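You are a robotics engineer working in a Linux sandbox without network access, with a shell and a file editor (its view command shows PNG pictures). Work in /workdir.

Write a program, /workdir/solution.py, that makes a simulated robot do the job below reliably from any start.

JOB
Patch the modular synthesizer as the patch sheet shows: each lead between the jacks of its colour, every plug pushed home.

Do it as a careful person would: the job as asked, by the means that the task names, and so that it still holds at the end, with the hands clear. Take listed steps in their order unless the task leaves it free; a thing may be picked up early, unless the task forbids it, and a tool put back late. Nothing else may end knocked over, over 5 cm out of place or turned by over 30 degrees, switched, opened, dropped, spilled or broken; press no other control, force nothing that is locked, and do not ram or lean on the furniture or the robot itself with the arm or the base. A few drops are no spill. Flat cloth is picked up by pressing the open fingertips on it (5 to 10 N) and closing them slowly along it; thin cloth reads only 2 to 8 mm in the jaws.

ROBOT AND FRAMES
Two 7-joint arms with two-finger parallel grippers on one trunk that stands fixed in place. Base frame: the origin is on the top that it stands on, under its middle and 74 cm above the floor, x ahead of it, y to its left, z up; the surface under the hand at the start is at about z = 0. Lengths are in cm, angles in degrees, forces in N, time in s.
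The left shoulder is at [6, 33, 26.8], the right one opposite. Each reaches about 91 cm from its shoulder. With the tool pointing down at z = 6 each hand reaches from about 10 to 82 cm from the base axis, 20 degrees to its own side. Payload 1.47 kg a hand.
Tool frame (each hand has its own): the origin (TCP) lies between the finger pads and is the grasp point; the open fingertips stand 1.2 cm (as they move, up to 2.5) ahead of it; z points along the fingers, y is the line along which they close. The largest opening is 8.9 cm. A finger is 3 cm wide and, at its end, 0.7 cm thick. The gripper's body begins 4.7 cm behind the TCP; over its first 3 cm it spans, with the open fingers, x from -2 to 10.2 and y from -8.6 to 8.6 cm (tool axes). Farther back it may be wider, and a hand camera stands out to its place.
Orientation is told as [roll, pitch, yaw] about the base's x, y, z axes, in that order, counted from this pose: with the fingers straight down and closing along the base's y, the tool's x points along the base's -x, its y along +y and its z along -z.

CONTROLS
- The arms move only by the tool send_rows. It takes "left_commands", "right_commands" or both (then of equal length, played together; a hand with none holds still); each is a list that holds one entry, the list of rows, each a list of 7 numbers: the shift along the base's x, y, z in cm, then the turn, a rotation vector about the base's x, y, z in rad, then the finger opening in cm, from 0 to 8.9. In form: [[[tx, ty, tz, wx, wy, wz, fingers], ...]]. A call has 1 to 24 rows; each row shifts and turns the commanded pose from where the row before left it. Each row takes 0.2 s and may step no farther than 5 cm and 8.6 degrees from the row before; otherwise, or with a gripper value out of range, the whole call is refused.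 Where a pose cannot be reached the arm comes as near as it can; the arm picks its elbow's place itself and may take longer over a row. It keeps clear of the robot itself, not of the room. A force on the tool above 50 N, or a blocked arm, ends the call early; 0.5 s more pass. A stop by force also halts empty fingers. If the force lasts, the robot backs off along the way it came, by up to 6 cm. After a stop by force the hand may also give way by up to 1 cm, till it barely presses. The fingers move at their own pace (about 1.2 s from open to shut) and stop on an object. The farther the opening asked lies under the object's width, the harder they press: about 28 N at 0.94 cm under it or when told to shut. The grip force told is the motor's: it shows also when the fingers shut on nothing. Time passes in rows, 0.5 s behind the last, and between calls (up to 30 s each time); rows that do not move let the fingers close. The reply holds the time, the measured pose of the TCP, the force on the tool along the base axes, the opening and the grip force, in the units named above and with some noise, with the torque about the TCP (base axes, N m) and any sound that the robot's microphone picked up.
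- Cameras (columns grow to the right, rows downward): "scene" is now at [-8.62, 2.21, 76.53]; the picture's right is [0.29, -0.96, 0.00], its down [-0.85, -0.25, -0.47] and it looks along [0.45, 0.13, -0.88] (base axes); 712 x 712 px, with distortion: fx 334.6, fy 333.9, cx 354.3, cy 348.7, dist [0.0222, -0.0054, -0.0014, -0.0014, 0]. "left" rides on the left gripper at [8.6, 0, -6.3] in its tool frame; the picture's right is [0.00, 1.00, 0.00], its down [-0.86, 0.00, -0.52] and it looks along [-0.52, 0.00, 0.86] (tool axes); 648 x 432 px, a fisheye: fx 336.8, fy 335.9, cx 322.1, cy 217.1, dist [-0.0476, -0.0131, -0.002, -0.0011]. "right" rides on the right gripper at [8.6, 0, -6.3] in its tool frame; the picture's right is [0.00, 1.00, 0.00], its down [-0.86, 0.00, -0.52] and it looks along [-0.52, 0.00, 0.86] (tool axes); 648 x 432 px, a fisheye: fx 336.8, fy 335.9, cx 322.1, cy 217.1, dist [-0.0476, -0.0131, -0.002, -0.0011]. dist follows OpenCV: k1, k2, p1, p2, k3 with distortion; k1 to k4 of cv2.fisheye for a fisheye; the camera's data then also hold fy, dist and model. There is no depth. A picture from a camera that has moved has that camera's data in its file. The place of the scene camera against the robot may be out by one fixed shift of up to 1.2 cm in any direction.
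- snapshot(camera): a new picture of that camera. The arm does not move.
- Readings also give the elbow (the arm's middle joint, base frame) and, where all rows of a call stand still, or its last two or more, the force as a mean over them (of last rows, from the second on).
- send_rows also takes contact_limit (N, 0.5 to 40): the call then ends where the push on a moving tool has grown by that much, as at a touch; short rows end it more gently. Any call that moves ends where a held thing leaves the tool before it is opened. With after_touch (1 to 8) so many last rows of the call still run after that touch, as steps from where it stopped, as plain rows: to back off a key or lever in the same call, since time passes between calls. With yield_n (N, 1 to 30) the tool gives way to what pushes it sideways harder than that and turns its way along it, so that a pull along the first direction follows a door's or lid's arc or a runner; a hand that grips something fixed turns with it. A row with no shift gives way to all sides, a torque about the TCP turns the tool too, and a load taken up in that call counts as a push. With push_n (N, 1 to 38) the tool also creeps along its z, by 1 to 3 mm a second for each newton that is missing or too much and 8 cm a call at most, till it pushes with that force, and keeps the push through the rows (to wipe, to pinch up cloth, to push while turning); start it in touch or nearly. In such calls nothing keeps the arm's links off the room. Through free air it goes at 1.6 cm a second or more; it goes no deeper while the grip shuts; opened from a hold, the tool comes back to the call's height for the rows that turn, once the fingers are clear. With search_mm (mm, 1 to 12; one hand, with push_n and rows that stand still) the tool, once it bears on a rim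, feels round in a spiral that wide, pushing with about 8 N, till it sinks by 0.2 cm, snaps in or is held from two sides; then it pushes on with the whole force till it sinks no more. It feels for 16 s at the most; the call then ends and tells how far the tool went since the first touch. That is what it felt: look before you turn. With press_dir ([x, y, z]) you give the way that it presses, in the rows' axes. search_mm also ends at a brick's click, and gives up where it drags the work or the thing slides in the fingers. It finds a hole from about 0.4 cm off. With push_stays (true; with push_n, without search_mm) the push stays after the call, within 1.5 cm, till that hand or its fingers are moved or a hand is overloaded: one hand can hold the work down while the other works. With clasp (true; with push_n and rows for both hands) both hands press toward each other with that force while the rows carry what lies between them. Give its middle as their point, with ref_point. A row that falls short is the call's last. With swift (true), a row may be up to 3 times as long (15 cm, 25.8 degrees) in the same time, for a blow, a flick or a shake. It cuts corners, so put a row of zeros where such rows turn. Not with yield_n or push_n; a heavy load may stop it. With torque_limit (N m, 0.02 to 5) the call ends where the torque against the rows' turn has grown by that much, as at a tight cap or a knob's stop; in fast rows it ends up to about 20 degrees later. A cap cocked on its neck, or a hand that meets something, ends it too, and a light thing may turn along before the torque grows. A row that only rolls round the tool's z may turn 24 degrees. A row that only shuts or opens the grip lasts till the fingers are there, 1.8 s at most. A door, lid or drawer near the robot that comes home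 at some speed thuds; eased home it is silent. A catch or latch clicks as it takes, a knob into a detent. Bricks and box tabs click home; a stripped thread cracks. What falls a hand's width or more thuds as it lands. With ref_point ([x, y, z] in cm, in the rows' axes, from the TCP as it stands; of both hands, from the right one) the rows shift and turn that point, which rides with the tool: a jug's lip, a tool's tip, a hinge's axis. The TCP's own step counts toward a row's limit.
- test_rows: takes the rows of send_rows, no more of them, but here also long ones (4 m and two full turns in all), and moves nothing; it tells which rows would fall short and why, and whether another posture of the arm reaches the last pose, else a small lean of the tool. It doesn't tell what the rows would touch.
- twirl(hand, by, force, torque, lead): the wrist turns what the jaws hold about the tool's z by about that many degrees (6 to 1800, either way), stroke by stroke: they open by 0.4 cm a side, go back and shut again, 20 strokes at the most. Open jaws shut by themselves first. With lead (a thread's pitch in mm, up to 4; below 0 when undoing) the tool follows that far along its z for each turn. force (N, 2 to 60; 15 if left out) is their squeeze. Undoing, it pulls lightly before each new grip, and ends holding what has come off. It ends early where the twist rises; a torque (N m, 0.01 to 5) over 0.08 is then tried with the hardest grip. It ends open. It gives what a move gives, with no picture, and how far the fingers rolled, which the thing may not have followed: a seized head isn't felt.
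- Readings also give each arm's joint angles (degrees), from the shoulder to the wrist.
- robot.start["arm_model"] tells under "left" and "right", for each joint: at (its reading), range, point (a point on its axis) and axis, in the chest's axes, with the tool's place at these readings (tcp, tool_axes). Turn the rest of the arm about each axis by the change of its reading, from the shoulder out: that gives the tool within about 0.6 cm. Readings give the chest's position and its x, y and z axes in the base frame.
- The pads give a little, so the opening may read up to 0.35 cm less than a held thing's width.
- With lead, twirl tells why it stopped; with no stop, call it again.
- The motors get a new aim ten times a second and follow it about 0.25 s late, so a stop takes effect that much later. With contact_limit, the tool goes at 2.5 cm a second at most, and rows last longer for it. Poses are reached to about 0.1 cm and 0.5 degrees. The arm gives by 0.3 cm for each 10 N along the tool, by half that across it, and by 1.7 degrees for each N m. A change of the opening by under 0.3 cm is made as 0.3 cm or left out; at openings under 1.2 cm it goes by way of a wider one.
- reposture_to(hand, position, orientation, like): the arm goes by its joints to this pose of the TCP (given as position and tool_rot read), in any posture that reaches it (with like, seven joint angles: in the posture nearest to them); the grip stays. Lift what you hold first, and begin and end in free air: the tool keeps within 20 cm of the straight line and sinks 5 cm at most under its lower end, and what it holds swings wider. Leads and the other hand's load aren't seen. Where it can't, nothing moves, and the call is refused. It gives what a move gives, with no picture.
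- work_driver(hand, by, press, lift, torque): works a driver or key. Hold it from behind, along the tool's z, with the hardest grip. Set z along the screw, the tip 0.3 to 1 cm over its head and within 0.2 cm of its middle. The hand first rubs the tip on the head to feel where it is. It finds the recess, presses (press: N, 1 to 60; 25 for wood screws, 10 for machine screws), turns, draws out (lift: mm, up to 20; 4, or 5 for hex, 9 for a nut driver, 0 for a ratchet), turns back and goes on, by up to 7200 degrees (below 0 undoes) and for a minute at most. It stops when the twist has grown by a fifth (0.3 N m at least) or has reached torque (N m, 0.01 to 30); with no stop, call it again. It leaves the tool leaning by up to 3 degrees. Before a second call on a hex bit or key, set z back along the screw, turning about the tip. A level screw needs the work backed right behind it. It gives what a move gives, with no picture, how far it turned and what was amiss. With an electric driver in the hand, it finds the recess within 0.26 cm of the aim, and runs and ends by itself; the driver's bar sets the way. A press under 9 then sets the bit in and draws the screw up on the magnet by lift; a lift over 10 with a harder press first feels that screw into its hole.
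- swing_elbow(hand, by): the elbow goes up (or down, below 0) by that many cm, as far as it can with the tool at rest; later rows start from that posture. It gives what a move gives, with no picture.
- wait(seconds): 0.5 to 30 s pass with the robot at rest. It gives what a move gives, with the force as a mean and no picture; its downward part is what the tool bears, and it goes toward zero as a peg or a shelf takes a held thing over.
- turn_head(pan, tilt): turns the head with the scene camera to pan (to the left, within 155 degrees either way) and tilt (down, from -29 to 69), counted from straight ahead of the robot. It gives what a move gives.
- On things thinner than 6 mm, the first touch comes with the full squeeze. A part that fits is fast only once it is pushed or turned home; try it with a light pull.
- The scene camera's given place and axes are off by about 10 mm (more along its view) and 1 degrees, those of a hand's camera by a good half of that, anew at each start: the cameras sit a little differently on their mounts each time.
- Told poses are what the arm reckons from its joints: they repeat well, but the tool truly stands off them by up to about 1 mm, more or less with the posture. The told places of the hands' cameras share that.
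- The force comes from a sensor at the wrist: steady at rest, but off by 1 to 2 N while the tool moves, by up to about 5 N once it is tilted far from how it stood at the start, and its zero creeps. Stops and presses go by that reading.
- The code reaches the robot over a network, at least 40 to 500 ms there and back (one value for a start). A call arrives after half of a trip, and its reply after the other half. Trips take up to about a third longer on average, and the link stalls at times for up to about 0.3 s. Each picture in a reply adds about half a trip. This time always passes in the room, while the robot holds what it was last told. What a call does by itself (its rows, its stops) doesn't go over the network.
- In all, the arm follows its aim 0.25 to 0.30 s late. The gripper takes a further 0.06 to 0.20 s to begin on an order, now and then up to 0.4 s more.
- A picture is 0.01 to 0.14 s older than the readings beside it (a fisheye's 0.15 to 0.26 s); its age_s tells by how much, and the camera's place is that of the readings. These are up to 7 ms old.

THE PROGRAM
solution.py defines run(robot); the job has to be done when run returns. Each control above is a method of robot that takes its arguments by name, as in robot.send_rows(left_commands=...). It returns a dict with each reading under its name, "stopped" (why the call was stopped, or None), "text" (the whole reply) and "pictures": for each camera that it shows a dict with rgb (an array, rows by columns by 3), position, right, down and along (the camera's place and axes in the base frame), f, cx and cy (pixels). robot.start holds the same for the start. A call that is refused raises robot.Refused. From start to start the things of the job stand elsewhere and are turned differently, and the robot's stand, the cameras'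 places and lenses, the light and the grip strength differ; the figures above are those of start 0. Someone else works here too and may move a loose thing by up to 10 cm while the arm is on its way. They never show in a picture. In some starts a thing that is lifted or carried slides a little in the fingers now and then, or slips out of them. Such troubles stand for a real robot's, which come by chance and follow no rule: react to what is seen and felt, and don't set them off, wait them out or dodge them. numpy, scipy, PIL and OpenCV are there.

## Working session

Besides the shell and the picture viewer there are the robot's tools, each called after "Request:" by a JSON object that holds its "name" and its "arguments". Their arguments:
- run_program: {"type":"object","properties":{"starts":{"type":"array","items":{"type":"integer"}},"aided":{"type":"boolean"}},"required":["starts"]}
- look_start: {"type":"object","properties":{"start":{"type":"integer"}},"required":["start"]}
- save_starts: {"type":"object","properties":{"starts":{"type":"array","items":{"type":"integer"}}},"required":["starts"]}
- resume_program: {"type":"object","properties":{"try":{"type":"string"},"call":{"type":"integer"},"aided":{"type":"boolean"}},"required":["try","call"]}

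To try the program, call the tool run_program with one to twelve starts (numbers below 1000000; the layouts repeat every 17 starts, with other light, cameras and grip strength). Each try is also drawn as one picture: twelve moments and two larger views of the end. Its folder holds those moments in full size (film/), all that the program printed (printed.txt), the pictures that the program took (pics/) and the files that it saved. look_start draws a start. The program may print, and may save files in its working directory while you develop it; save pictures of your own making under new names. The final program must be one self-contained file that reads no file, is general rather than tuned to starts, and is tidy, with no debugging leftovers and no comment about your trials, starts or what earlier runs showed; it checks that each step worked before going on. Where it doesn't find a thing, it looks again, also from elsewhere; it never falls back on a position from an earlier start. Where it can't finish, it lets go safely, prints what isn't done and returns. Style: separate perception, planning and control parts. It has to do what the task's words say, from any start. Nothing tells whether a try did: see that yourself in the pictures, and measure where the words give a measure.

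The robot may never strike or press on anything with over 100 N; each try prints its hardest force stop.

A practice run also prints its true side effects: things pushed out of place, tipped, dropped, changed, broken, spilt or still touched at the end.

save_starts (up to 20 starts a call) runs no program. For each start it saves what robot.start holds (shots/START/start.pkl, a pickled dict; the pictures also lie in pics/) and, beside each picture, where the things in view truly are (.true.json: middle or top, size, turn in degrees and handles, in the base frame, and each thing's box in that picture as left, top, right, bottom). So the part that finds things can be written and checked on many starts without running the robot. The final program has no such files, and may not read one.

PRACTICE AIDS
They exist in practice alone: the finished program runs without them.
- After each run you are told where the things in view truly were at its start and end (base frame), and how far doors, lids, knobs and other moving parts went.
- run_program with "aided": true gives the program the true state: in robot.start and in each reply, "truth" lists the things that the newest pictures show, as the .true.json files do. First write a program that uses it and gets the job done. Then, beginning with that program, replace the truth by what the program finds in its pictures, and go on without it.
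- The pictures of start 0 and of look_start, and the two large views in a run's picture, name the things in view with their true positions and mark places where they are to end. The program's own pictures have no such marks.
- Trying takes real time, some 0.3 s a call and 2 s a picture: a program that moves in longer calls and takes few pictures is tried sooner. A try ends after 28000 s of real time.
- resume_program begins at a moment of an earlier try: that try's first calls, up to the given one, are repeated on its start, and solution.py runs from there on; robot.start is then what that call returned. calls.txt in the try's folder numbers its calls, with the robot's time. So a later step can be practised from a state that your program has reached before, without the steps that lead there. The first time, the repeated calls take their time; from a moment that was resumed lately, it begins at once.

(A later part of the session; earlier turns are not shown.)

```bash
cd /workdir; ls; ls runs | tail -15; wc -l src/*.py; cat src/e_job.py
```

```text
build.sh
dev
pics
runs
shots
solution.py
src
start0
tmp
024_start63
024_start64
025_start40
026_start52
027_start68
027_start70
027_start71
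027_start73
027_start74
027_start75
027_start77
027_start79
027_start82
027_start83
027_start84
  161 src/a_head.py
  452 src/b_see.py
  531 src/c_plan.py
  174 src/d_ctrl.py
  515 src/e_job.py
 1833 total
class Scout:
    """Takes the cameras to where the things show, and keeps what is known of them."""

    REST = {"left": (22.0, 72.0, 40.0, -45.0, 0.0), "right": (30.0, -28.0, 40.0, -90.0, 0.0)}
    OVERVIEWS = [("right", (30.0, -2.0, 38.0, 0.0, 15.0)), ("right", (32.0, 14.0, 40.0, 0.0, 15.0)),
                 ("left", (32.0, 40.0, 40.0, -90.0, 0.0)), ("right", (34.0, 5.0, 42.0, -90.0, 0.0))]
    # Yaw, pitch and distance of the views of the jacks that a camera is calibrated by.
    CALIBRATION = {"right": [(0.0, 28.0, 23.0), (-90.0, 5.0, 20.0), (-180.0, -28.0, 19.0), (-215.0, 0.0, 20.0)],
                   "left": [(-40.0, 30.0, 23.0), (-100.0, -15.0, 20.0), (-180.0, -28.0, 19.0), (-150.0, -5.0, 22.0)]}
    # Where to look for a lead: the hand, the place behind and left of the panel's middle, and the yaw.
    SEARCHES = [("right", -1.0, -30.0, 0.0), ("left", -1.0, 30.0, 0.0), ("right", 2.0, -8.0, 0.0),
                ("left", 2.0, 10.0, -60.0), ("right", 12.0, -28.0, 0.0), ("right", -8.0, -14.0, -160.0),
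                ("right", 3.0, -50.0, -60.0), ("left", 12.0, 25.0, -40.0), ("right", 15.0, -5.0, -90.0)]

    # Where to look at the patched panel from: the place left of its middle, the yaw and the pitch.
    INSPECTIONS = [(6.0, -95.0, -15.0), (3.0, -150.0, 0.0), (6.0, -150.0, -32.0), (0.0, -205.0, -25.0)]

    def __init__(self, arms):
        self.arms, self.room = arms, arms.planner.room
        self.panel, self.seated = None, {}
        self.last_seen, self.searched = {}, []

    def rest(self, hand):
        pose = np.array(self.REST[hand])
        if self.arms.held[hand] is None and np.linalg.norm(self.arms.pose(hand)[:3] - pose[:3]) > 3.0:
            self.arms.bring(hand, pose)

    def view_from(self, hand, pose):
        """What an empty hand's camera shows from a pose, or None if it cannot get there."""
        if self.arms.held[hand]:
            return None
        if not self.arms.bring(hand, np.array(pose)):
            self.rest(OTHER[hand])
            if not self.arms.bring(hand, np.array(pose)):
                return None
        self.arms.wait(0.5)
        return self.arms.look(hand)

    def place_synth(self, panel):
        self.panel = panel
        self.room.put_synth(panel, self.seated)

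    def fitted_to(self, views, panel, mount=None, least=3):
        fitted = fit_panel(views, panel, mount, [jack for jack in JACKS if jack not in self.seated], least)
        return fitted if fitted and modules_agree(views[0], fitted[0]) else None

    def find_synth(self):
        for hand, pose in self.OVERVIEWS:
            self.rest(OTHER[hand])
            view = self.view_from(hand, pose)
            rough = view and find_panel(view)
            if rough:
                return self.place_synth(rough)
        raise Mishap("the synthesizer was not found")

    def confirm_panel(self, view):
        """Corrects the panel's pose from a close view; tells if it still stands about where it stood."""
        fitted = self.fitted_to([view], self.panel) or self.fitted_to([view], self.panel, least=1)
        if fitted:
            self.place_synth(fitted[0])
            return True
        found = find_panel(view, 0.35)
        if found is None or np.linalg.norm(found.middle - self.panel.middle) < 1.0:
            return modules_agree(view, self.panel)
        self.place_synth((self.fitted_to([view], found) or [found])[0])
        return False

    def sheet_views(self):
        for left, yaw in ((-14.0, 0.0), (-24.0, 10.0), (-6.0, -15.0)):
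            yield self.view_from("right", np.r_[28.0, self.panel.middle[1] + left, 36.0, yaw, -30.0])
        self.rest("right")
        yield self.arms.look("scene")

    def read_sheet(self):
        for view in filter(None, self.sheet_views()):
            sheet = find_sheet(view, self.panel)
            patch = sheet and read_patch(view, sheet)
            if patch:
                self.room.put_sheet(sheet)
                return patch
        raise Mishap("the patch sheet could not be read")

    def calibration_views(self, hand):
        arms, views = self.arms, []
        targets = [self.panel.point(back, aside * SIDE[hand]) for back, aside in ((0.5, 8.0), (2.0, 12.0), (4.0, 15.0))]
        for angles in self.CALIBRATION[hand]:
            with contextlib.suppress(Mishap):
                if any(arms.go(**{hand: viewing(arms.mounts[hand], target, *angles)}) for target in targets):
                    views.append(arms.look(hand))
        return views

    def calibrate(self, hand):
        """Learns the place and the colour cast of a hand's camera from the jacks, seen from several sides."""
        arms = self.arms
        views = self.calibration_views(hand)
        first = self.fitted_to(views[:1], self.panel) if views else None
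        rough = Panel(np.r_[first[0].middle[:2], PANEL_HEIGHT], first[0].yaw) if first else self.panel
        fitted = len(views) >= 3 and self.fitted_to(views, rough, arms.mounts[hand])
        if not fitted or abs(fitted[0].middle[2] - PANEL_HEIGHT) > 0.35:
            raise Mishap(f"the {hand} camera could not be calibrated")
        self.place_synth(fitted[0])
        arms.mounts[hand], arms.gains[hand] = fitted[1], arms.gains[hand] * neutral_gain(views, fitted[0])

    def survey(self):
        """Finds the synthesizer, gets the cameras ready and gives the patch that the sheet shows."""
        self.room.put("near", [45.0, 20.0, 0.0], np.eye(3), [27.0, 90.0, 14.0])
        self.room.put("far", [75.0, 20.0, 0.0], np.eye(3), [32.0, 90.0, 28.0])
        self.find_synth()
        patch = self.read_sheet()
        del self.room.boxes["near"], self.room.boxes["far"]
        self.calibrate("right")
        self.arms.bring("right", self.search_pose(self.SEARCHES[0]))
        self.calibrate("left")
        return patch

    def search_pose(self, search):
        hand, back, left, yaw = search
        return viewing(self.arms.mounts[hand], self.panel.point(back, left, -4.0), yaw, 35.0, 29.0)

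    def find_lead(self, colour):
        """The lying plugs of a lead from a fresh look, the one farther from the edge of its group first."""
        def distance(search):
            if colour not in self.last_seen:
                return self.searched.count(search)
            return np.linalg.norm((self.panel.point(*search[1:3]) - self.last_seen[colour]) * [0.3, 1.0, 0.0])

        for search in sorted(self.SEARCHES, key=distance):
            view = self.view_from(search[0], self.search_pose(search))
            if view is None:
                continue
            self.searched.append(search)
            seen = {each: find_lying(view, each, self.panel.point(*search[1:3]), 22.0, self.panel)
                    for each in COLOURS if each not in self.seated.values()}
            self.last_seen.update({each: plugs[0].front for each, plugs in seen.items() if plugs})
            if seen[colour]:
                middle = self.panel.point(0.0, 31.0 * np.sign(self.last_seen[colour][1] - self.panel.middle[1]))
                return sorted(seen[colour], key=lambda plug: abs(plug.front[1] - middle[1]))
        raise Mishap(f"the {colour} lead was not found")

    def inspect(self, patch):
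        """Looks the panel over from several sides, and gives the cables that show. Notes jacks that are empty again."""
        self.rest("right")
        panel, mount = self.panel, self.arms.mounts["left"]
        with self.room.having("cables", panel.middle, turn(panel.yaw), [11.0, 18.0, 12.0]):
            views = [self.view_from("left", viewing(mount, panel.point(-1.0, left, 3.0), *angles, 30.0))
                     for left, *angles in self.INSPECTIONS]
        views = list(filter(None, views))
        if len(views) < 3:
            raise Mishap("the panel could not be looked over")
        self.seated = {jack: colour for jack, colour in self.seated.items() if not is_empty(views, panel, jack, colour)}
        self.place_synth(panel)
        cables = {colour: trace_cable(views, colour, np.array([panel.tail(jack) for jack in jacks]))
                  for colour, jacks in patch.items() if all(jack in self.seated for jack in jacks)}
        return {colour: cable for colour, cable in cables.items() if cable is not None}


class Skills:
    """The steps of patching a lead. Each checks its outcome and raises Mishap if that is not as it should be."""

    def __init__(self, arms, scout):
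        self.arms, self.scout, self.planner = arms, scout, arms.planner
        self.tries = dict.fromkeys(HANDS, 0)  # how often each hand has gone to a jack with the grip that it has

    def has_good_grip(self, hand):
        return is_usable(self.arms.held[hand]) and self.tries[hand] < 3

    def check_grip(self, hand, colour, view):
        """Corrects the grip by how the plug shows between the fingers; tells if it shows."""
        grip = self.arms.held[hand]
        ends = barrel_ends(view, colour, grip.in_base(*view.tool_frame))
        if ends is not None:
            self.arms.held[hand] = Plug(grip.behind(ends[0]), grip.way)
        return ends is not None

    def close_on(self, hand, colour, plug):
        width = self.arms.fingers(hand, 0.0)
        if not 0.25 < width < 1.6:
            self.arms.fingers(hand, TAKE_OPENING)
            raise Mishap(f"the {hand} hand missed the {colour} plug")
        self.arms.held[hand] = plug.in_tool(*self.arms.frame(hand)) if width > 0.9 else lying_grip(90.0)
        self.tries[hand] = 0

    # ---- Picking a lead up

    def pick(self, colour, failures):
        arms, panel = self.arms, self.scout.panel
        plugs = self.scout.find_lead(colour)
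        plan = chosen(pick_plans(self.planner, arms.state(), plugs, panel), failures // 2)
        if plan is None:
            raise Mishap(f"the {colour} lead lies out of reach")
        hand, aimed, grip, approach = plan
        arms.approach(hand, PICK_OPENING, approach)
        seen = find_lying(arms.look(hand), colour, aimed.front, 6.0, panel)
        plug = min(seen, key=lambda other: np.linalg.norm(other.front - aimed.front), default=None)
        if plug is None or np.linalg.norm(plug.front - aimed.front) > 1.8 or plug.way @ aimed.way < 0.96:
            raise Mishap(f"the {colour} plug is not where it was")
        arms.lead(hand, [shifted(pick_pose(plug, grip), 1.0 * UP)], 1.5, 0)
        if not arms.touch(hand, -2.2 * UP, 0.2, 3.0):
            raise Mishap(f"nothing was felt under the {colour} plug")
        place, axes = arms.frame(hand)
        ground = min((place + axes @ corner)[2] for corner in (HEEL, TOE))
        arms.nudge(hand, 0.12 * UP)
        self.close_on(hand, colour, Plug(np.r_[plug.front[:2], min(ground + BARREL_R, plug.front[2] + 0.1)], plug.way))
        if not self.check_grip(hand, colour, arms.look(hand)):
            arms.fingers(hand, PICK_OPENING)
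            raise Mishap(f"the {colour} plug does not show between the fingers")
        arms.lead(hand, [shifted(arms.pose(hand), 6.0 * UP)], 2.0, 0)

    def unplug(self, hand, colour, jack):
        arms, scout = self.arms, self.scout
        plan = unplug_plan(self.planner, arms.state(), hand, jack, scout.panel.jack(jack))
        if plan is None:
            raise Mishap(f"the {hand} hand cannot get at the {colour} plug")
        arms.approach(hand, RELEASE_OPENING, plan[1])
        if not scout.confirm_panel(arms.look(hand)):
            raise Mishap("the jacks do not show where they were")
        plug = Plug(scout.panel.jack(jack), -UP)
        arms.lead(hand, [grasp_pose(plug, upright_grip(), plan[0][3])], 1.5)
        del scout.seated[jack]
        scout.place_synth(scout.panel)
        self.close_on(hand, colour, plug)
        arms.lead(hand, [shifted(arms.pose(hand), 6.0 * UP)], 0.6)

    # ---- Taking its other end

    def hang(self, holder, failures):
        """Holds the lead up so that the other hand can get at its free plug."""
        arms, taker, panel = self.arms, OTHER[holder], self.scout.panel
        arms.raise_elbows([taker])
        for make_room in (lambda: None, lambda: arms.bring(taker, waiting(taker, panel)), lambda: self.scout.rest(taker)):
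            make_room()
            ways = chosen((ways for ways, after in hang_plans(self.planner, arms.state(), holder, panel) if
                           sighting_plan(self.planner, after, taker, free_plug(after[holder].pose, arms.held[holder]))),
                          failures)
            for pose in ways[holder] if ways else ():
                arms.follow({holder: [pose]}, still=0, calm=True)
            if ways:
                return
        raise Mishap("no place was found to hold the lead up")

    def sight(self, taker, colour, plug, yaw):
        """The hanging plug, seen from two sides by turns till it shows at the same place twice."""
        arms, sightings, last, expected = self.arms, [], None, plug
        for count in range(7):
            if count and not any(arms.go(**{taker: viewpoints(each, yaw)[count % 2]}) for each in (plug, expected)):
                break
            view = arms.look(taker)
            seen = find_hanging(view, colour, plug.behind(BARREL / 2), 10.0)
            if seen is None and not sightings:
                if count:
                    break
                continue
            sightings = sightings[-1:] + [(view, seen)] if seen else []
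            now = len(sightings) == 2 and triangulate(sightings, colour)
            if now and last and np.linalg.norm(now.front - last.front) < 0.15:
                return now
            plug, last = now or last or seen or plug, now
        raise Mishap(f"the free {colour} plug does not show hanging still")

    def take_other_end(self, holder, colour, failures):
        arms, taker = self.arms, OTHER[holder]
        self.hang(holder, failures)
        plug = free_plug(arms.pose(holder), arms.held[holder])
        plan = sighting_plan(self.planner, arms.state(), taker, plug)
        if plan:
            arms.approach(taker, TAKE_OPENING, plan[1])
            plug = self.sight(taker, colour, plug, plan[0])
            plan = take_plan(self.planner, arms.state(), taker, plug, plan[0])
        if plan is None:
            raise Mishap(f"the {taker} hand cannot get at the free {colour} plug")
        arms.opening[taker], poses = plan
        arms.follow({taker: poses}, 2.0)
        self.close_on(taker, colour, plug)

    def let_go(self, hand):
        """Lets one of a lead's two held plugs go, so that it hangs from the other hand."""
        arms, keeper = self.arms, OTHER[hand]
        spot = np.array([34.0, self.scout.panel.middle[1] - 33.0, 0.0])
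        for height, drop in ((36.0, 0.0), (40.0, 14.0)):
            arms.go(**{keeper: np.r_[spot + height * UP, 180.0 + 20.0 * SIDE[keeper], 0.0],
                       hand: np.r_[spot + [0.0, 16.0 * SIDE[hand], height - drop], 180.0 + 40.0 * SIDE[hand], -20.0]})
        arms.fingers(hand, 4.5)
        arms.go(**{hand: shifted(arms.pose(hand), [0.0, 10.0 * SIDE[hand], 6.0])})

    def lay_down(self, hand):
        """Lowers a held lead onto the table beside the synthesizer, or as far as it can, and lets it go."""
        arms = self.arms
        pose = np.r_[self.scout.panel.point(2.0, -30.0)[:2], 36.0, 180.0 + 20.0 * SIDE[hand], 0.0]
        if arms.go(**{hand: pose}):
            arms.go(**{hand: shifted(pose, [4.0, -6.0, -29.0])})
        arms.touch(hand, -4.5 * UP, 0.4, 3.0)
        arms.fingers(hand, 4.5)
        arms.go(**{hand: shifted(arms.pose(hand), 15.0 * UP)})

    # ---- Plugging in

    def peck(self, hand, place):
        """Sets the pin down at a place, and gives the height at which it meets something."""
        arms = self.arms
        arms.nudge(hand, place + 0.45 * UP - arms.plug(hand).tip)
        if not arms.touch(hand, -1.5 * UP, 0.16, 6.0):
            raise Mishap("the pin met nothing at the panel")
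        return arms.plug(hand).tip[2]

    def feel_grip(self, hand, place):
        """Touches the flat panel with the pin, and gives the height at which that reads.

        A plug that is off along the camera's line of sight looks the same, but touches sooner or later."""
        arms = self.arms
        arms.nudge(hand, place + 1.0 * UP - arms.plug(hand).tip)
        early, grip = self.peck(hand, place) - place[2], arms.held[hand]
        if abs(early) > 0.1:
            sight = unit(grip.front - arms.mounts[hand].place)
            arms.held[hand] = Plug(grip.front + np.clip(early / (sight @ grip.way), -1.5, 1.5) * sight, grip.way)
        return arms.plug(hand).tip[2]

    def press(self, hand, forces):
        """Presses the plug down with these forces in turn, or till it snaps in.

        The hand gives way to the side, and rocks the plug if that wedges."""
        arms, force, since = self.arms, np.zeros(3), len(self.arms.sounds)
        zero = arms.reading(hand, "ft_force")
        for wanted in forces:
            arms.nudge(hand, np.r_[0.02 * force[:2], -np.clip(0.04 * (wanted - force[2]), 0.0, 0.45)])
            if (arms.reading(hand, "ft_force") - zero)[2] > 15.5 and not arms.heard("snap", since):
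                arms.rock(hand, arms.plug(hand).behind(-0.9))
            force = arms.reading(hand, "ft_force") - zero
            if arms.heard("snap", since):
                break
        arms.nudge(hand, 0.025 * force[2] * UP)

    def enter(self, hand, place):
        """Tries the pin at the jack and round it till it sinks in."""
        arms, yaw = self.arms, self.arms.pose(hand)[3]
        level = self.feel_grip(hand, place + 0.7 * heading(yaw + 90.0))
        for offset in search_offsets(yaw):
            arms.nudge(hand, 0.5 * UP)
            if 0.06 < level - self.peck(hand, place + offset) < 0.3:
                self.press(hand, (7.0, 8.0, 8.0))
            if level - arms.plug(hand).tip[2] > 0.3:
                return
        raise Mishap("the pin did not find its jack")

    def push_home(self, hand, colour, place, since):
        """Pushes the plug till it is heard to snap in, with a new grip if it does not."""
        arms = self.arms
        for attempt in range(3):
            if attempt:
                arms.fingers(hand, RELEASE_OPENING)
                plug = Plug(place + 0.5 * UP, -UP)
                pose = grasp_pose(plug, upright_grip(), arms.pose(hand)[3])
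                for height in (0.5, 0.0):
                    arms.lead(hand, [shifted(pose, height * UP)], 1.0)
                self.close_on(hand, colour, plug)
            if not arms.heard("snap", since):
                self.press(hand, (13.0, 14.0, 17.0, 18.0, 19.0, 20.0, 22.0, 23.0, 24.0, 25.0))
            if arms.heard("snap", since):
                return
        raise Mishap(f"the {colour} plug did not snap in")

    def withdraw(self, hand, jack):
        arms = self.arms
        arms.fingers(hand, RELEASE_OPENING)
        pose = backed(arms.pose(hand), 5.0)
        poses = [pose, shifted(pose, [2.0, 5.0 * SIDE[hand], 14.0])]
        if arms.held[OTHER[hand]]:
            poses.append(self.planner.wound(arms.state(), hand, waiting(hand, self.scout.panel)))
        while len(poses) > 1 and not self.planner.trial(arms.state(), {hand: poses}, without=[jack]):
            poses.pop()
        arms.follow({hand: poses}, still=0)

    def insert(self, hand, colour, jack):
        arms, scout, since = self.arms, self.scout, len(self.arms.sounds)
        arms.raise_elbows(each for each in HANDS if arms.held[each])
        ways = chosen(insertion_plans(self.planner, arms.state(), hand, scout.panel.jack(jack)), self.tries[hand])
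        self.tries[hand] += 1
        if ways is None:
            raise Mishap(f"the {hand} hand cannot get the {colour} plug to its jack")
        arms.follow(ways)
        view = arms.look(hand)
        if not (self.check_grip(hand, colour, view) and is_usable(arms.held[hand])):
            raise Mishap(f"the {colour} plug does not sit well in the {hand} hand")
        if not scout.confirm_panel(view):
            raise Mishap("the jacks do not show where they were")
        self.enter(hand, scout.panel.jack(jack))
        self.push_home(hand, colour, scout.panel.jack(jack), since)
        scout.seated[jack] = colour
        scout.place_synth(scout.panel)
        self.withdraw(hand, jack)

    # ---- Keeping the cables off the robot

    def draw_back(self, colour, cables, tries):
        """Takes a cable that leans toward an arm's stand and lays it back over the panel."""
        arms, panel = self.arms, self.scout.panel
        others = np.vstack([np.zeros((0, 3))] + [cable for each, cable in cables.items() if each != colour])
        plans = drawing_plans(self.planner, arms.state(), cables[colour], others, panel)
        plan = chosen((plan for plan in plans if arms.in_reach(plan[0], plan[1] + plan[2])), tries)
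        if plan is None:
            raise Mishap(f"the {colour} cable cannot be got at")
        hand, way, (grip, *pull) = plan
        arms.opening[hand] = CABLE_OPENING
        try:
            arms.follow({hand: way})
            arms.lead(hand, [grip], 2.0, 0)
            if arms.fingers(hand, 0.0) < 0.15:
                raise Mishap(f"the {hand} hand missed the {colour} cable")
            arms.lead(hand, pull, 0.8, 0, contact_limit=5.0)
        finally:
            arms.fingers(hand, CABLE_OPENING)
            clear = backed(arms.pose(hand), 6.0)
            arms.lead(hand, [clear, shifted(clear, [2.0, 0.0, 8.0])], 2.5, 0)


class Job:
    """Patches lead after lead, choosing each next step by what the hands hold and what is home."""

    STEPS, ROUNDS, DRAWS = 12, 2, 6

    def __init__(self, robot):
        self.planner = Planner(robot.start)
        self.arms = Arms(robot, self.planner)
        self.scout = Scout(self.arms)
        self.skills = Skills(self.arms, self.scout)
        self.patch, self.leaning, self.drawn = {}, [], []

    def succeeds(self, step, *arguments):
        """Does a step; if that fails, tells why and lifts the hands clear of the work."""
        try:
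            step(*arguments)
            return True
        except Mishap as mishap:
            print(f"Mishap: {mishap}")
        for hand in HANDS:
            with contextlib.suppress(Mishap):
                if self.arms.pose(hand)[2] < 14.0:
                    self.arms.lead(hand, [shifted(self.arms.pose(hand), 7.0 * UP)], 1.5)
        return False

    def survey(self):
        self.patch = self.scout.survey()

    def holding(self):
        return [hand for hand in HANDS if self.arms.held[hand]]

    def empty_jacks(self, colour):
        """From the right to the left, the nearer row first."""
        return sorted((jack for jack in self.patch[colour] if jack not in self.scout.seated), reverse=True)

    def unpatched(self):
        return [colour for colour in lead_order(self.patch) if self.empty_jacks(colour)]

    def step(self, colour, failures):
        holding, empty = self.holding(), self.empty_jacks(colour)
        good = [hand for hand in holding if self.skills.has_good_grip(hand)]
        home = [jack for jack in self.patch[colour] if jack not in empty]
        self.planner.anchor = self.scout.panel.tail(home[0]) if home else None
        if len(good) == len(empty):
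            self.skills.insert(good[-1], colour, empty[0])
        elif len(holding) == 2:
            self.skills.let_go(next(hand for hand in holding if hand not in good))
        elif home:
            self.skills.unplug(OTHER[holding[0]] if holding else HANDS[1 - failures % 2], colour, home[0])
        elif holding:
            self.scout.last_seen[colour] = self.arms.pose(holding[0])[:3]
            self.skills.take_other_end(holding[0], colour, failures)
        else:
            self.skills.pick(colour, failures)

    def empty_hands(self):
        if len(self.holding()) == 2:
            self.succeeds(self.skills.let_go, "left")
        for hand in self.holding():
            if not self.succeeds(self.skills.lay_down, hand):
                self.succeeds(self.arms.fingers, hand, 4.5)

    def patch_lead(self, colour):
        failures = 0
        for _ in range(self.STEPS):
            if self.empty_jacks(colour):
                failures = 0 if self.succeeds(self.step, colour, failures) else failures + 1
        self.empty_hands()
        self.planner.anchor = None

    def look_over(self):
        """Checks the plugs, and lays back the cables that lean on the robot, the uppermost first."""
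        for remaining in range(self.DRAWS, -1, -1):
            cables = self.scout.inspect(self.patch)
            self.leaning = [colour for colour in lead_order(self.patch)[::-1]
                            if colour in cables and stand_gap(self.planner, cables[colour]) < STAND_GAP]
            if not (self.leaning and remaining):
                return
            colour = min(self.leaning, key=self.drawn.count)
            self.succeeds(self.skills.draw_back, colour, cables, self.drawn.count(colour))
            self.drawn.append(colour)

    def do(self):
        if any(self.succeeds(self.survey) for _ in range(3)):
            for _ in range(self.ROUNDS):
                for colour in self.unpatched():
                    self.patch_lead(colour)
                if self.succeeds(self.look_over) and not self.unpatched():
                    break
        for hand in HANDS:
            self.succeeds(self.scout.rest, hand)
        if not self.patch:
            print("Not done: no lead is patched.")
        for colour in self.unpatched():
            print(f"Not done: the {colour} lead is not patched.")
        for colour in self.leaning:
            print(f"Not done: the {colour} cable still leans on the robot.")


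def run(robot):
    Job(robot).do()
```

```bash
cd /workdir; cat src/a_head.py src/d_ctrl.py
```

```text
"""Patch a modular synthesizer as its patch sheet shows.

One hand picks a lead up by a plug and lets it hang, the other takes the
hanging plug, and each hand then pushes its plug home in its jack.
Lengths are in cm, angles in degrees, forces in N.
"""
import contextlib
import itertools

import cv2
import numpy as np
from scipy.optimize import least_squares
from scipy.spatial.distance import cdist
from scipy.spatial.transform import Rotation

# =============================================================================
# Shapes of the things and of the gripper
# =============================================================================

HANDS = ("left", "right")
OTHER = {"left": "right", "right": "left"}
SIDE = {"left": 1.0, "right": -1.0}
UP = np.array([0.0, 0.0, 1.0])

# Hue and usual strength of each colour of lead.
COLOURS = {"red": (3.0, 0.68), "yellow": (47.0, 0.68), "green": (125.0, 0.48),
           "blue": (223.0, 0.55), "purple": (282.0, 0.42)}

# A plug is told by the middle of its barrel's front face and the way its pin points.
PIN, BARREL, TAIL = 1.4, 2.7, 1.0
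BARREL_R, CABLE = 0.55, 30
LYING_HEIGHT = 1.05

# A jack is (column, row): columns from the left, row 0 the upper and farther one.
JACKS = list(itertools.product(range(6), range(2)))
COLUMN_PITCH, ROW_PITCH, PANEL_HEIGHT = 5.554, 4.0, 5.3
KNOB_BEHIND, KNOB_HEIGHT = 5.6, 1.3

# The sheet: right of its middle (u) and up its slope (v).
SHEET_SIZE, SHEET_LEAN = (42.0, 29.7), 27.0
SHEET_PITCH, SHEET_ROWS, SHEET_KNOBS, SHEET_FRAME = 6.55, (19.3, 13.9), 23.8, (12.0, 26.8)

# The two corners of a fingertip in the tool frame: off and on the camera's side.
HEEL, TOE = np.array([-1.5, 0.0, 2.42]), np.array([1.5, 0.0, 2.45])


class Mishap(Exception):
    """A step did not work out; the job may go on from what is found then."""


def unit(vector):
    return np.asarray(vector, float) / np.linalg.norm(vector)


def heading(angle):
    return np.array([np.cos(np.radians(angle)), np.sin(np.radians(angle)), 0.0])


def bearing(vector):
    return np.degrees(np.arctan2(vector[1], vector[0]))


def wrapped(angle):
    return (angle + 180.0) % 360.0 - 180.0


def turn(yaw, pitch=0.0):
    (cy, sy, _), (cp, sp, _) = heading(yaw), heading(pitch)
    return np.array([[cy * cp, -sy, cy * sp], [sy * cp, cy, sy * sp], [-sp, 0.0, cp]])


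def tool_axes(pose):
    """The tool's axes at a pose, which is [x, y, z, yaw, pitch]."""
    return turn(pose[3], pose[4]) * [-1.0, 1.0, -1.0]


def spin_between(axes, other):
    return Rotation.from_matrix(other @ axes.T).as_rotvec()


def pose_with(tool_point, at, yaw, pitch):
    """The pose that brings a point of the tool frame to a place."""
    pose = np.array([0.0, 0.0, 0.0, yaw, pitch])
    pose[:3] = at - tool_axes(pose) @ tool_point
    return pose


def shifted(pose, shift):
    return pose + np.r_[shift, 0.0, 0.0]


class Plug:
    def __init__(self, front, way):
        self.front, self.way = np.asarray(front, float), unit(way)

    def behind(self, distance):
        """The point on the axis so far behind the barrel's front."""
        return self.front - np.multiply.outer(distance, self.way)

    @property
    def tip(self):
        return self.behind(-PIN)

    def in_base(self, place, axes):
        return Plug(place + axes @ self.front, axes @ self.way)

    def squeezed(self, across):
        """As two pads that close along a direction turn it."""
        way = unit(self.way - across * (self.way @ across))
        return Plug(self.behind(BARREL / 2) + BARREL / 2 * way, way)

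    def in_tool(self, place, axes):
        """As the closed pads hold it: in the plane between them."""
        plug = self.squeezed(axes[:, 1])
        return Plug((plug.front - place) @ axes * [1.0, 0.0, 1.0], plug.way @ axes)

    @property
    def slant(self):
        """Of a held plug: its angle from the fingers toward the camera."""
        return np.degrees(np.arctan2(self.way[0], self.way[2]))


class Panel:
    """The synthesizer's panel, told by the middle of its field of jacks."""

    def __init__(self, middle, yaw):
        self.middle, self.yaw = np.asarray(middle, float), yaw

    def point(self, back, left, up=0.0):
        return self.middle + np.stack(np.broadcast_arrays(back, left, up), axis=-1) @ turn(self.yaw).T

    def jack(self, jack):
        return self.point((0.5 - jack[1]) * ROW_PITCH, (2.5 - jack[0]) * COLUMN_PITCH)

    def tail(self, jack):
        """Where the cable leaves a plug that is home."""
        return self.jack(jack) + (BARREL + TAIL) * UP

    def carries(self, place):
        back, left, _ = (place - self.middle) @ turn(self.yaw)
        return -4.5 < back < 9.7 and abs(left) < 18.0

    def knob(self, column):
        return self.point(ROW_PITCH / 2 + KNOB_BEHIND, (2.5 - column) * COLUMN_PITCH)


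class Sheet:
    """The patch sheet, told by the middle of its lower edge."""

    def __init__(self, foot, yaw):
        self.foot, self.yaw = np.asarray(foot, float), yaw
        self.back, left, self.up = turn(yaw, SHEET_LEAN).T
        self.right = -left

    def point(self, u, v):
        return self.foot + np.multiply.outer(u, self.right) + np.multiply.outer(v, self.up)

    def disc(self, jack):
        return (jack[0] - 2.5) * SHEET_PITCH, SHEET_ROWS[jack[1]]


# =============================================================================
# Control
# =============================================================================

class Arms:
    """Moves the two arms, keeps their readings and takes pictures."""

    def __init__(self, robot, planner):
        self.robot, self.planner = robot, planner
        self.readings = robot.start
        self.opening = {hand: min(8.9, robot.start[hand + "_gripper_width"]) for hand in HANDS}
        self.held = {hand: None for hand in HANDS}
        self.yaw = {hand: 0.0 for hand in HANDS}
        self.mounts = {hand: Mount.told(robot.start["pictures"][hand], *self.frame(hand)) for hand in HANDS}
        self.gains = {camera: np.ones(3) for camera in (*HANDS, "scene")}
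        self.sounds = []

    def reading(self, hand, name):
        return np.array(self.readings[f"{hand}_{name}"], float)

    def frame(self, hand):
        angles = Rotation.from_euler("xyz", self.reading(hand, "tool_rot"), degrees=True)
        return self.reading(hand, "position"), angles.as_matrix() * [-1.0, 1.0, -1.0]

    def pose(self, hand):
        _, pitch, yaw = self.reading(hand, "tool_rot")
        return np.r_[self.reading(hand, "position"), self.yaw[hand] + wrapped(yaw - self.yaw[hand]), pitch]

    def state(self):
        return {hand: HandState(self.pose(hand), self.reading(hand, "joint angles"), self.opening[hand], self.held[hand])
                for hand in HANDS}

    def plug(self, hand):
        """The held plug in the base frame."""
        return self.held[hand].in_base(*self.frame(hand))

    def heard(self, sound, since):
        return any(sound in line for line in self.sounds[since:])

    def note(self, reply):
        """Keeps a call's readings and tells why it was stopped, if it was."""
        self.readings = reply
        self.sounds += [line for line in reply["text"].splitlines() if line.startswith("heard")]
        for hand in HANDS:
            if self.held[hand] and self.reading(hand, "gripper_width") < 0.2:
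                self.held[hand] = None
                raise Mishap(f"the plug slipped out of the {hand} hand")
        return reply["stopped"]

    def wait(self, seconds):
        self.note(self.robot.wait(seconds=seconds))

    def row(self, hand, shift=(0.0, 0.0, 0.0), spin=(0.0, 0.0, 0.0)):
        return [*shift, *spin, self.opening[hand]]

    def send(self, rows, **options):
        commands = {hand + "_commands": [np.asarray(some, float).tolist()] for hand, some in rows.items()}
        try:
            return self.note(self.robot.send_rows(**commands, **options))
        except self.robot.Refused as refusal:
            raise Mishap(f"a move was refused: {refusal}") from None

    def nudge(self, hand, shift):
        rows = int(np.linalg.norm(shift) / 1.5) + 1
        stopped = self.send({hand: [self.row(hand, shift / rows)] * rows + [self.row(hand)]})
        if stopped:
            raise Mishap(stopped)

    def touch(self, hand, shift, step, force):
        """Moves slowly till the hand meets something; tells if it did."""
        rows = int(np.ceil(np.linalg.norm(shift) / step))
        return self.send({hand: [self.row(hand, shift / rows)] * rows}, contact_limit=force) is not None

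    def rock(self, hand, pivot):
        """Pitches the hand to and fro about a point."""
        step = np.radians(ROCK / 2) * self.frame(hand)[1][:, 1]
        rows = [self.row(hand, spin=share * step) for share in (1, 1, -1, -1, -1, -1, 1, 1, 0)]
        stopped = self.send({hand: rows}, ref_point=(pivot - self.reading(hand, "position")).tolist())
        if stopped:
            raise Mishap(stopped)

    def fingers(self, hand, opening):
        self.opening[hand], self.held[hand] = opening, None
        self.send({hand: [self.row(hand)]})
        return self.reading(hand, "gripper_width")

    def follow(self, ways, speed=4.0, still=1, calm=False, **options):
        """Leads the hands through waypoints and lets them come to rest."""
        starts = {hand: self.pose(hand) for hand in ways}
        poses = {hand: calmed(some) if calm else some for hand, some in sampled(starts, ways, speed).items()}
        rows = {}
        for hand, some in poses.items():
            axes = [self.frame(hand)[1]] + [tool_axes(pose) for pose in some[1:]]
            spins = [spin_between(a, b) for a, b in zip(axes, axes[1:])]
            spins[0] *= min(1.0, 0.149 / (np.linalg.norm(spins[0]) + 1e-9))
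            rows[hand] = [self.row(hand, (b - a)[:3], spin) for a, b, spin in zip(some, some[1:], spins)]
            rows[hand] += [self.row(hand)] * still
        for first in range(0, len(next(iter(rows.values()))), 24):
            stopped = self.send({hand: some[first:first + 24] for hand, some in rows.items()}, **options)
            self.yaw.update({hand: some[:first + 25][-1][3] for hand, some in poses.items()})
            if stopped:
                raise Mishap(stopped)
        for hand, some in poses.items():
            off = self.pose(hand) - some[-1]
            if np.linalg.norm(off[:3]) > 1.5 or np.abs(off[3:]).max() > 5.0:
                raise Mishap(f"the {hand} hand did not get where it should")

    def in_reach(self, hand, poses):
        """Whether the robot itself tells that a hand can go through the poses."""
        poses = [self.pose(hand), *poses]
        halves = [(a, (a + b) / 2, b) for a, b in zip(poses, poses[1:])]
        rows = [self.row(hand, (b - a)[:3], spin_between(tool_axes(a), tool_axes(b)))
                for leg in halves for a, b in zip(leg, leg[1:])]
        try:
            return "short" not in self.robot.test_rows(**{hand + "_commands": [np.array(rows).tolist()]})["text"]
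        except self.robot.Refused:
            return False

    def lead(self, hand, poses, speed=4.0, still=1, **options):
        """Leads one hand through poses that are known to be free and near in yaw."""
        yaw = self.pose(hand)[3]
        poses = [np.r_[pose[:3], yaw + wrapped(pose[3] - yaw), pose[4]] for pose in poses]
        self.follow({hand: poses}, speed, still, **options)

    def go(self, **goals):
        """Takes the hands to poses by a free way; tells if there was one."""
        found = self.planner.route(self.state(), goals)
        if found:
            self.follow(found[0])
        return found is not None

    def swing(self, hand, pose):
        """Takes an empty hand to a pose by its joints, so that the arm ends upright; tells if it could."""
        after = self.planner.swing(self.state(), hand, pose)
        if after is None:
            return False
        try:
            stopped = self.note(self.robot.reposture_to(
                hand=hand, position=pose[:3].tolist(), orientation=[0.0, float(pose[4]), float(wrapped(pose[3]))],
                like=after[hand].joints.tolist()))
        except self.robot.Refused:
            return False
        self.yaw[hand] = pose[3]
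        if stopped:
            raise Mishap(stopped)
        return True

    def raise_elbows(self, hands):
        for hand in hands:
            rise = self.planner.elbow_rise(self.state(), hand)
            if rise > 2.0:
                try:
                    self.note(self.robot.swing_elbow(hand=hand, by=float(rise)))
                except self.robot.Refused:
                    pass

    def bring(self, hand, pose):
        """Takes an empty hand to a pose in free air, upright if it can; tells if it got there."""
        return self.swing(hand, pose) or self.go(**{hand: pose})

    def approach(self, hand, opening, plan):
        high, ways = plan
        if high is not None and not self.swing(hand, high):
            raise Mishap(f"the {hand} arm could not change its posture")
        self.opening[hand] = opening
        self.follow(ways)

    def look(self, camera):
        picture = self.robot.snapshot(camera=camera)["pictures"][camera]
        if camera == "scene":
            return View(picture, self.gains[camera])
        return View(picture, self.gains[camera], self.mounts[camera], self.frame(camera))
```

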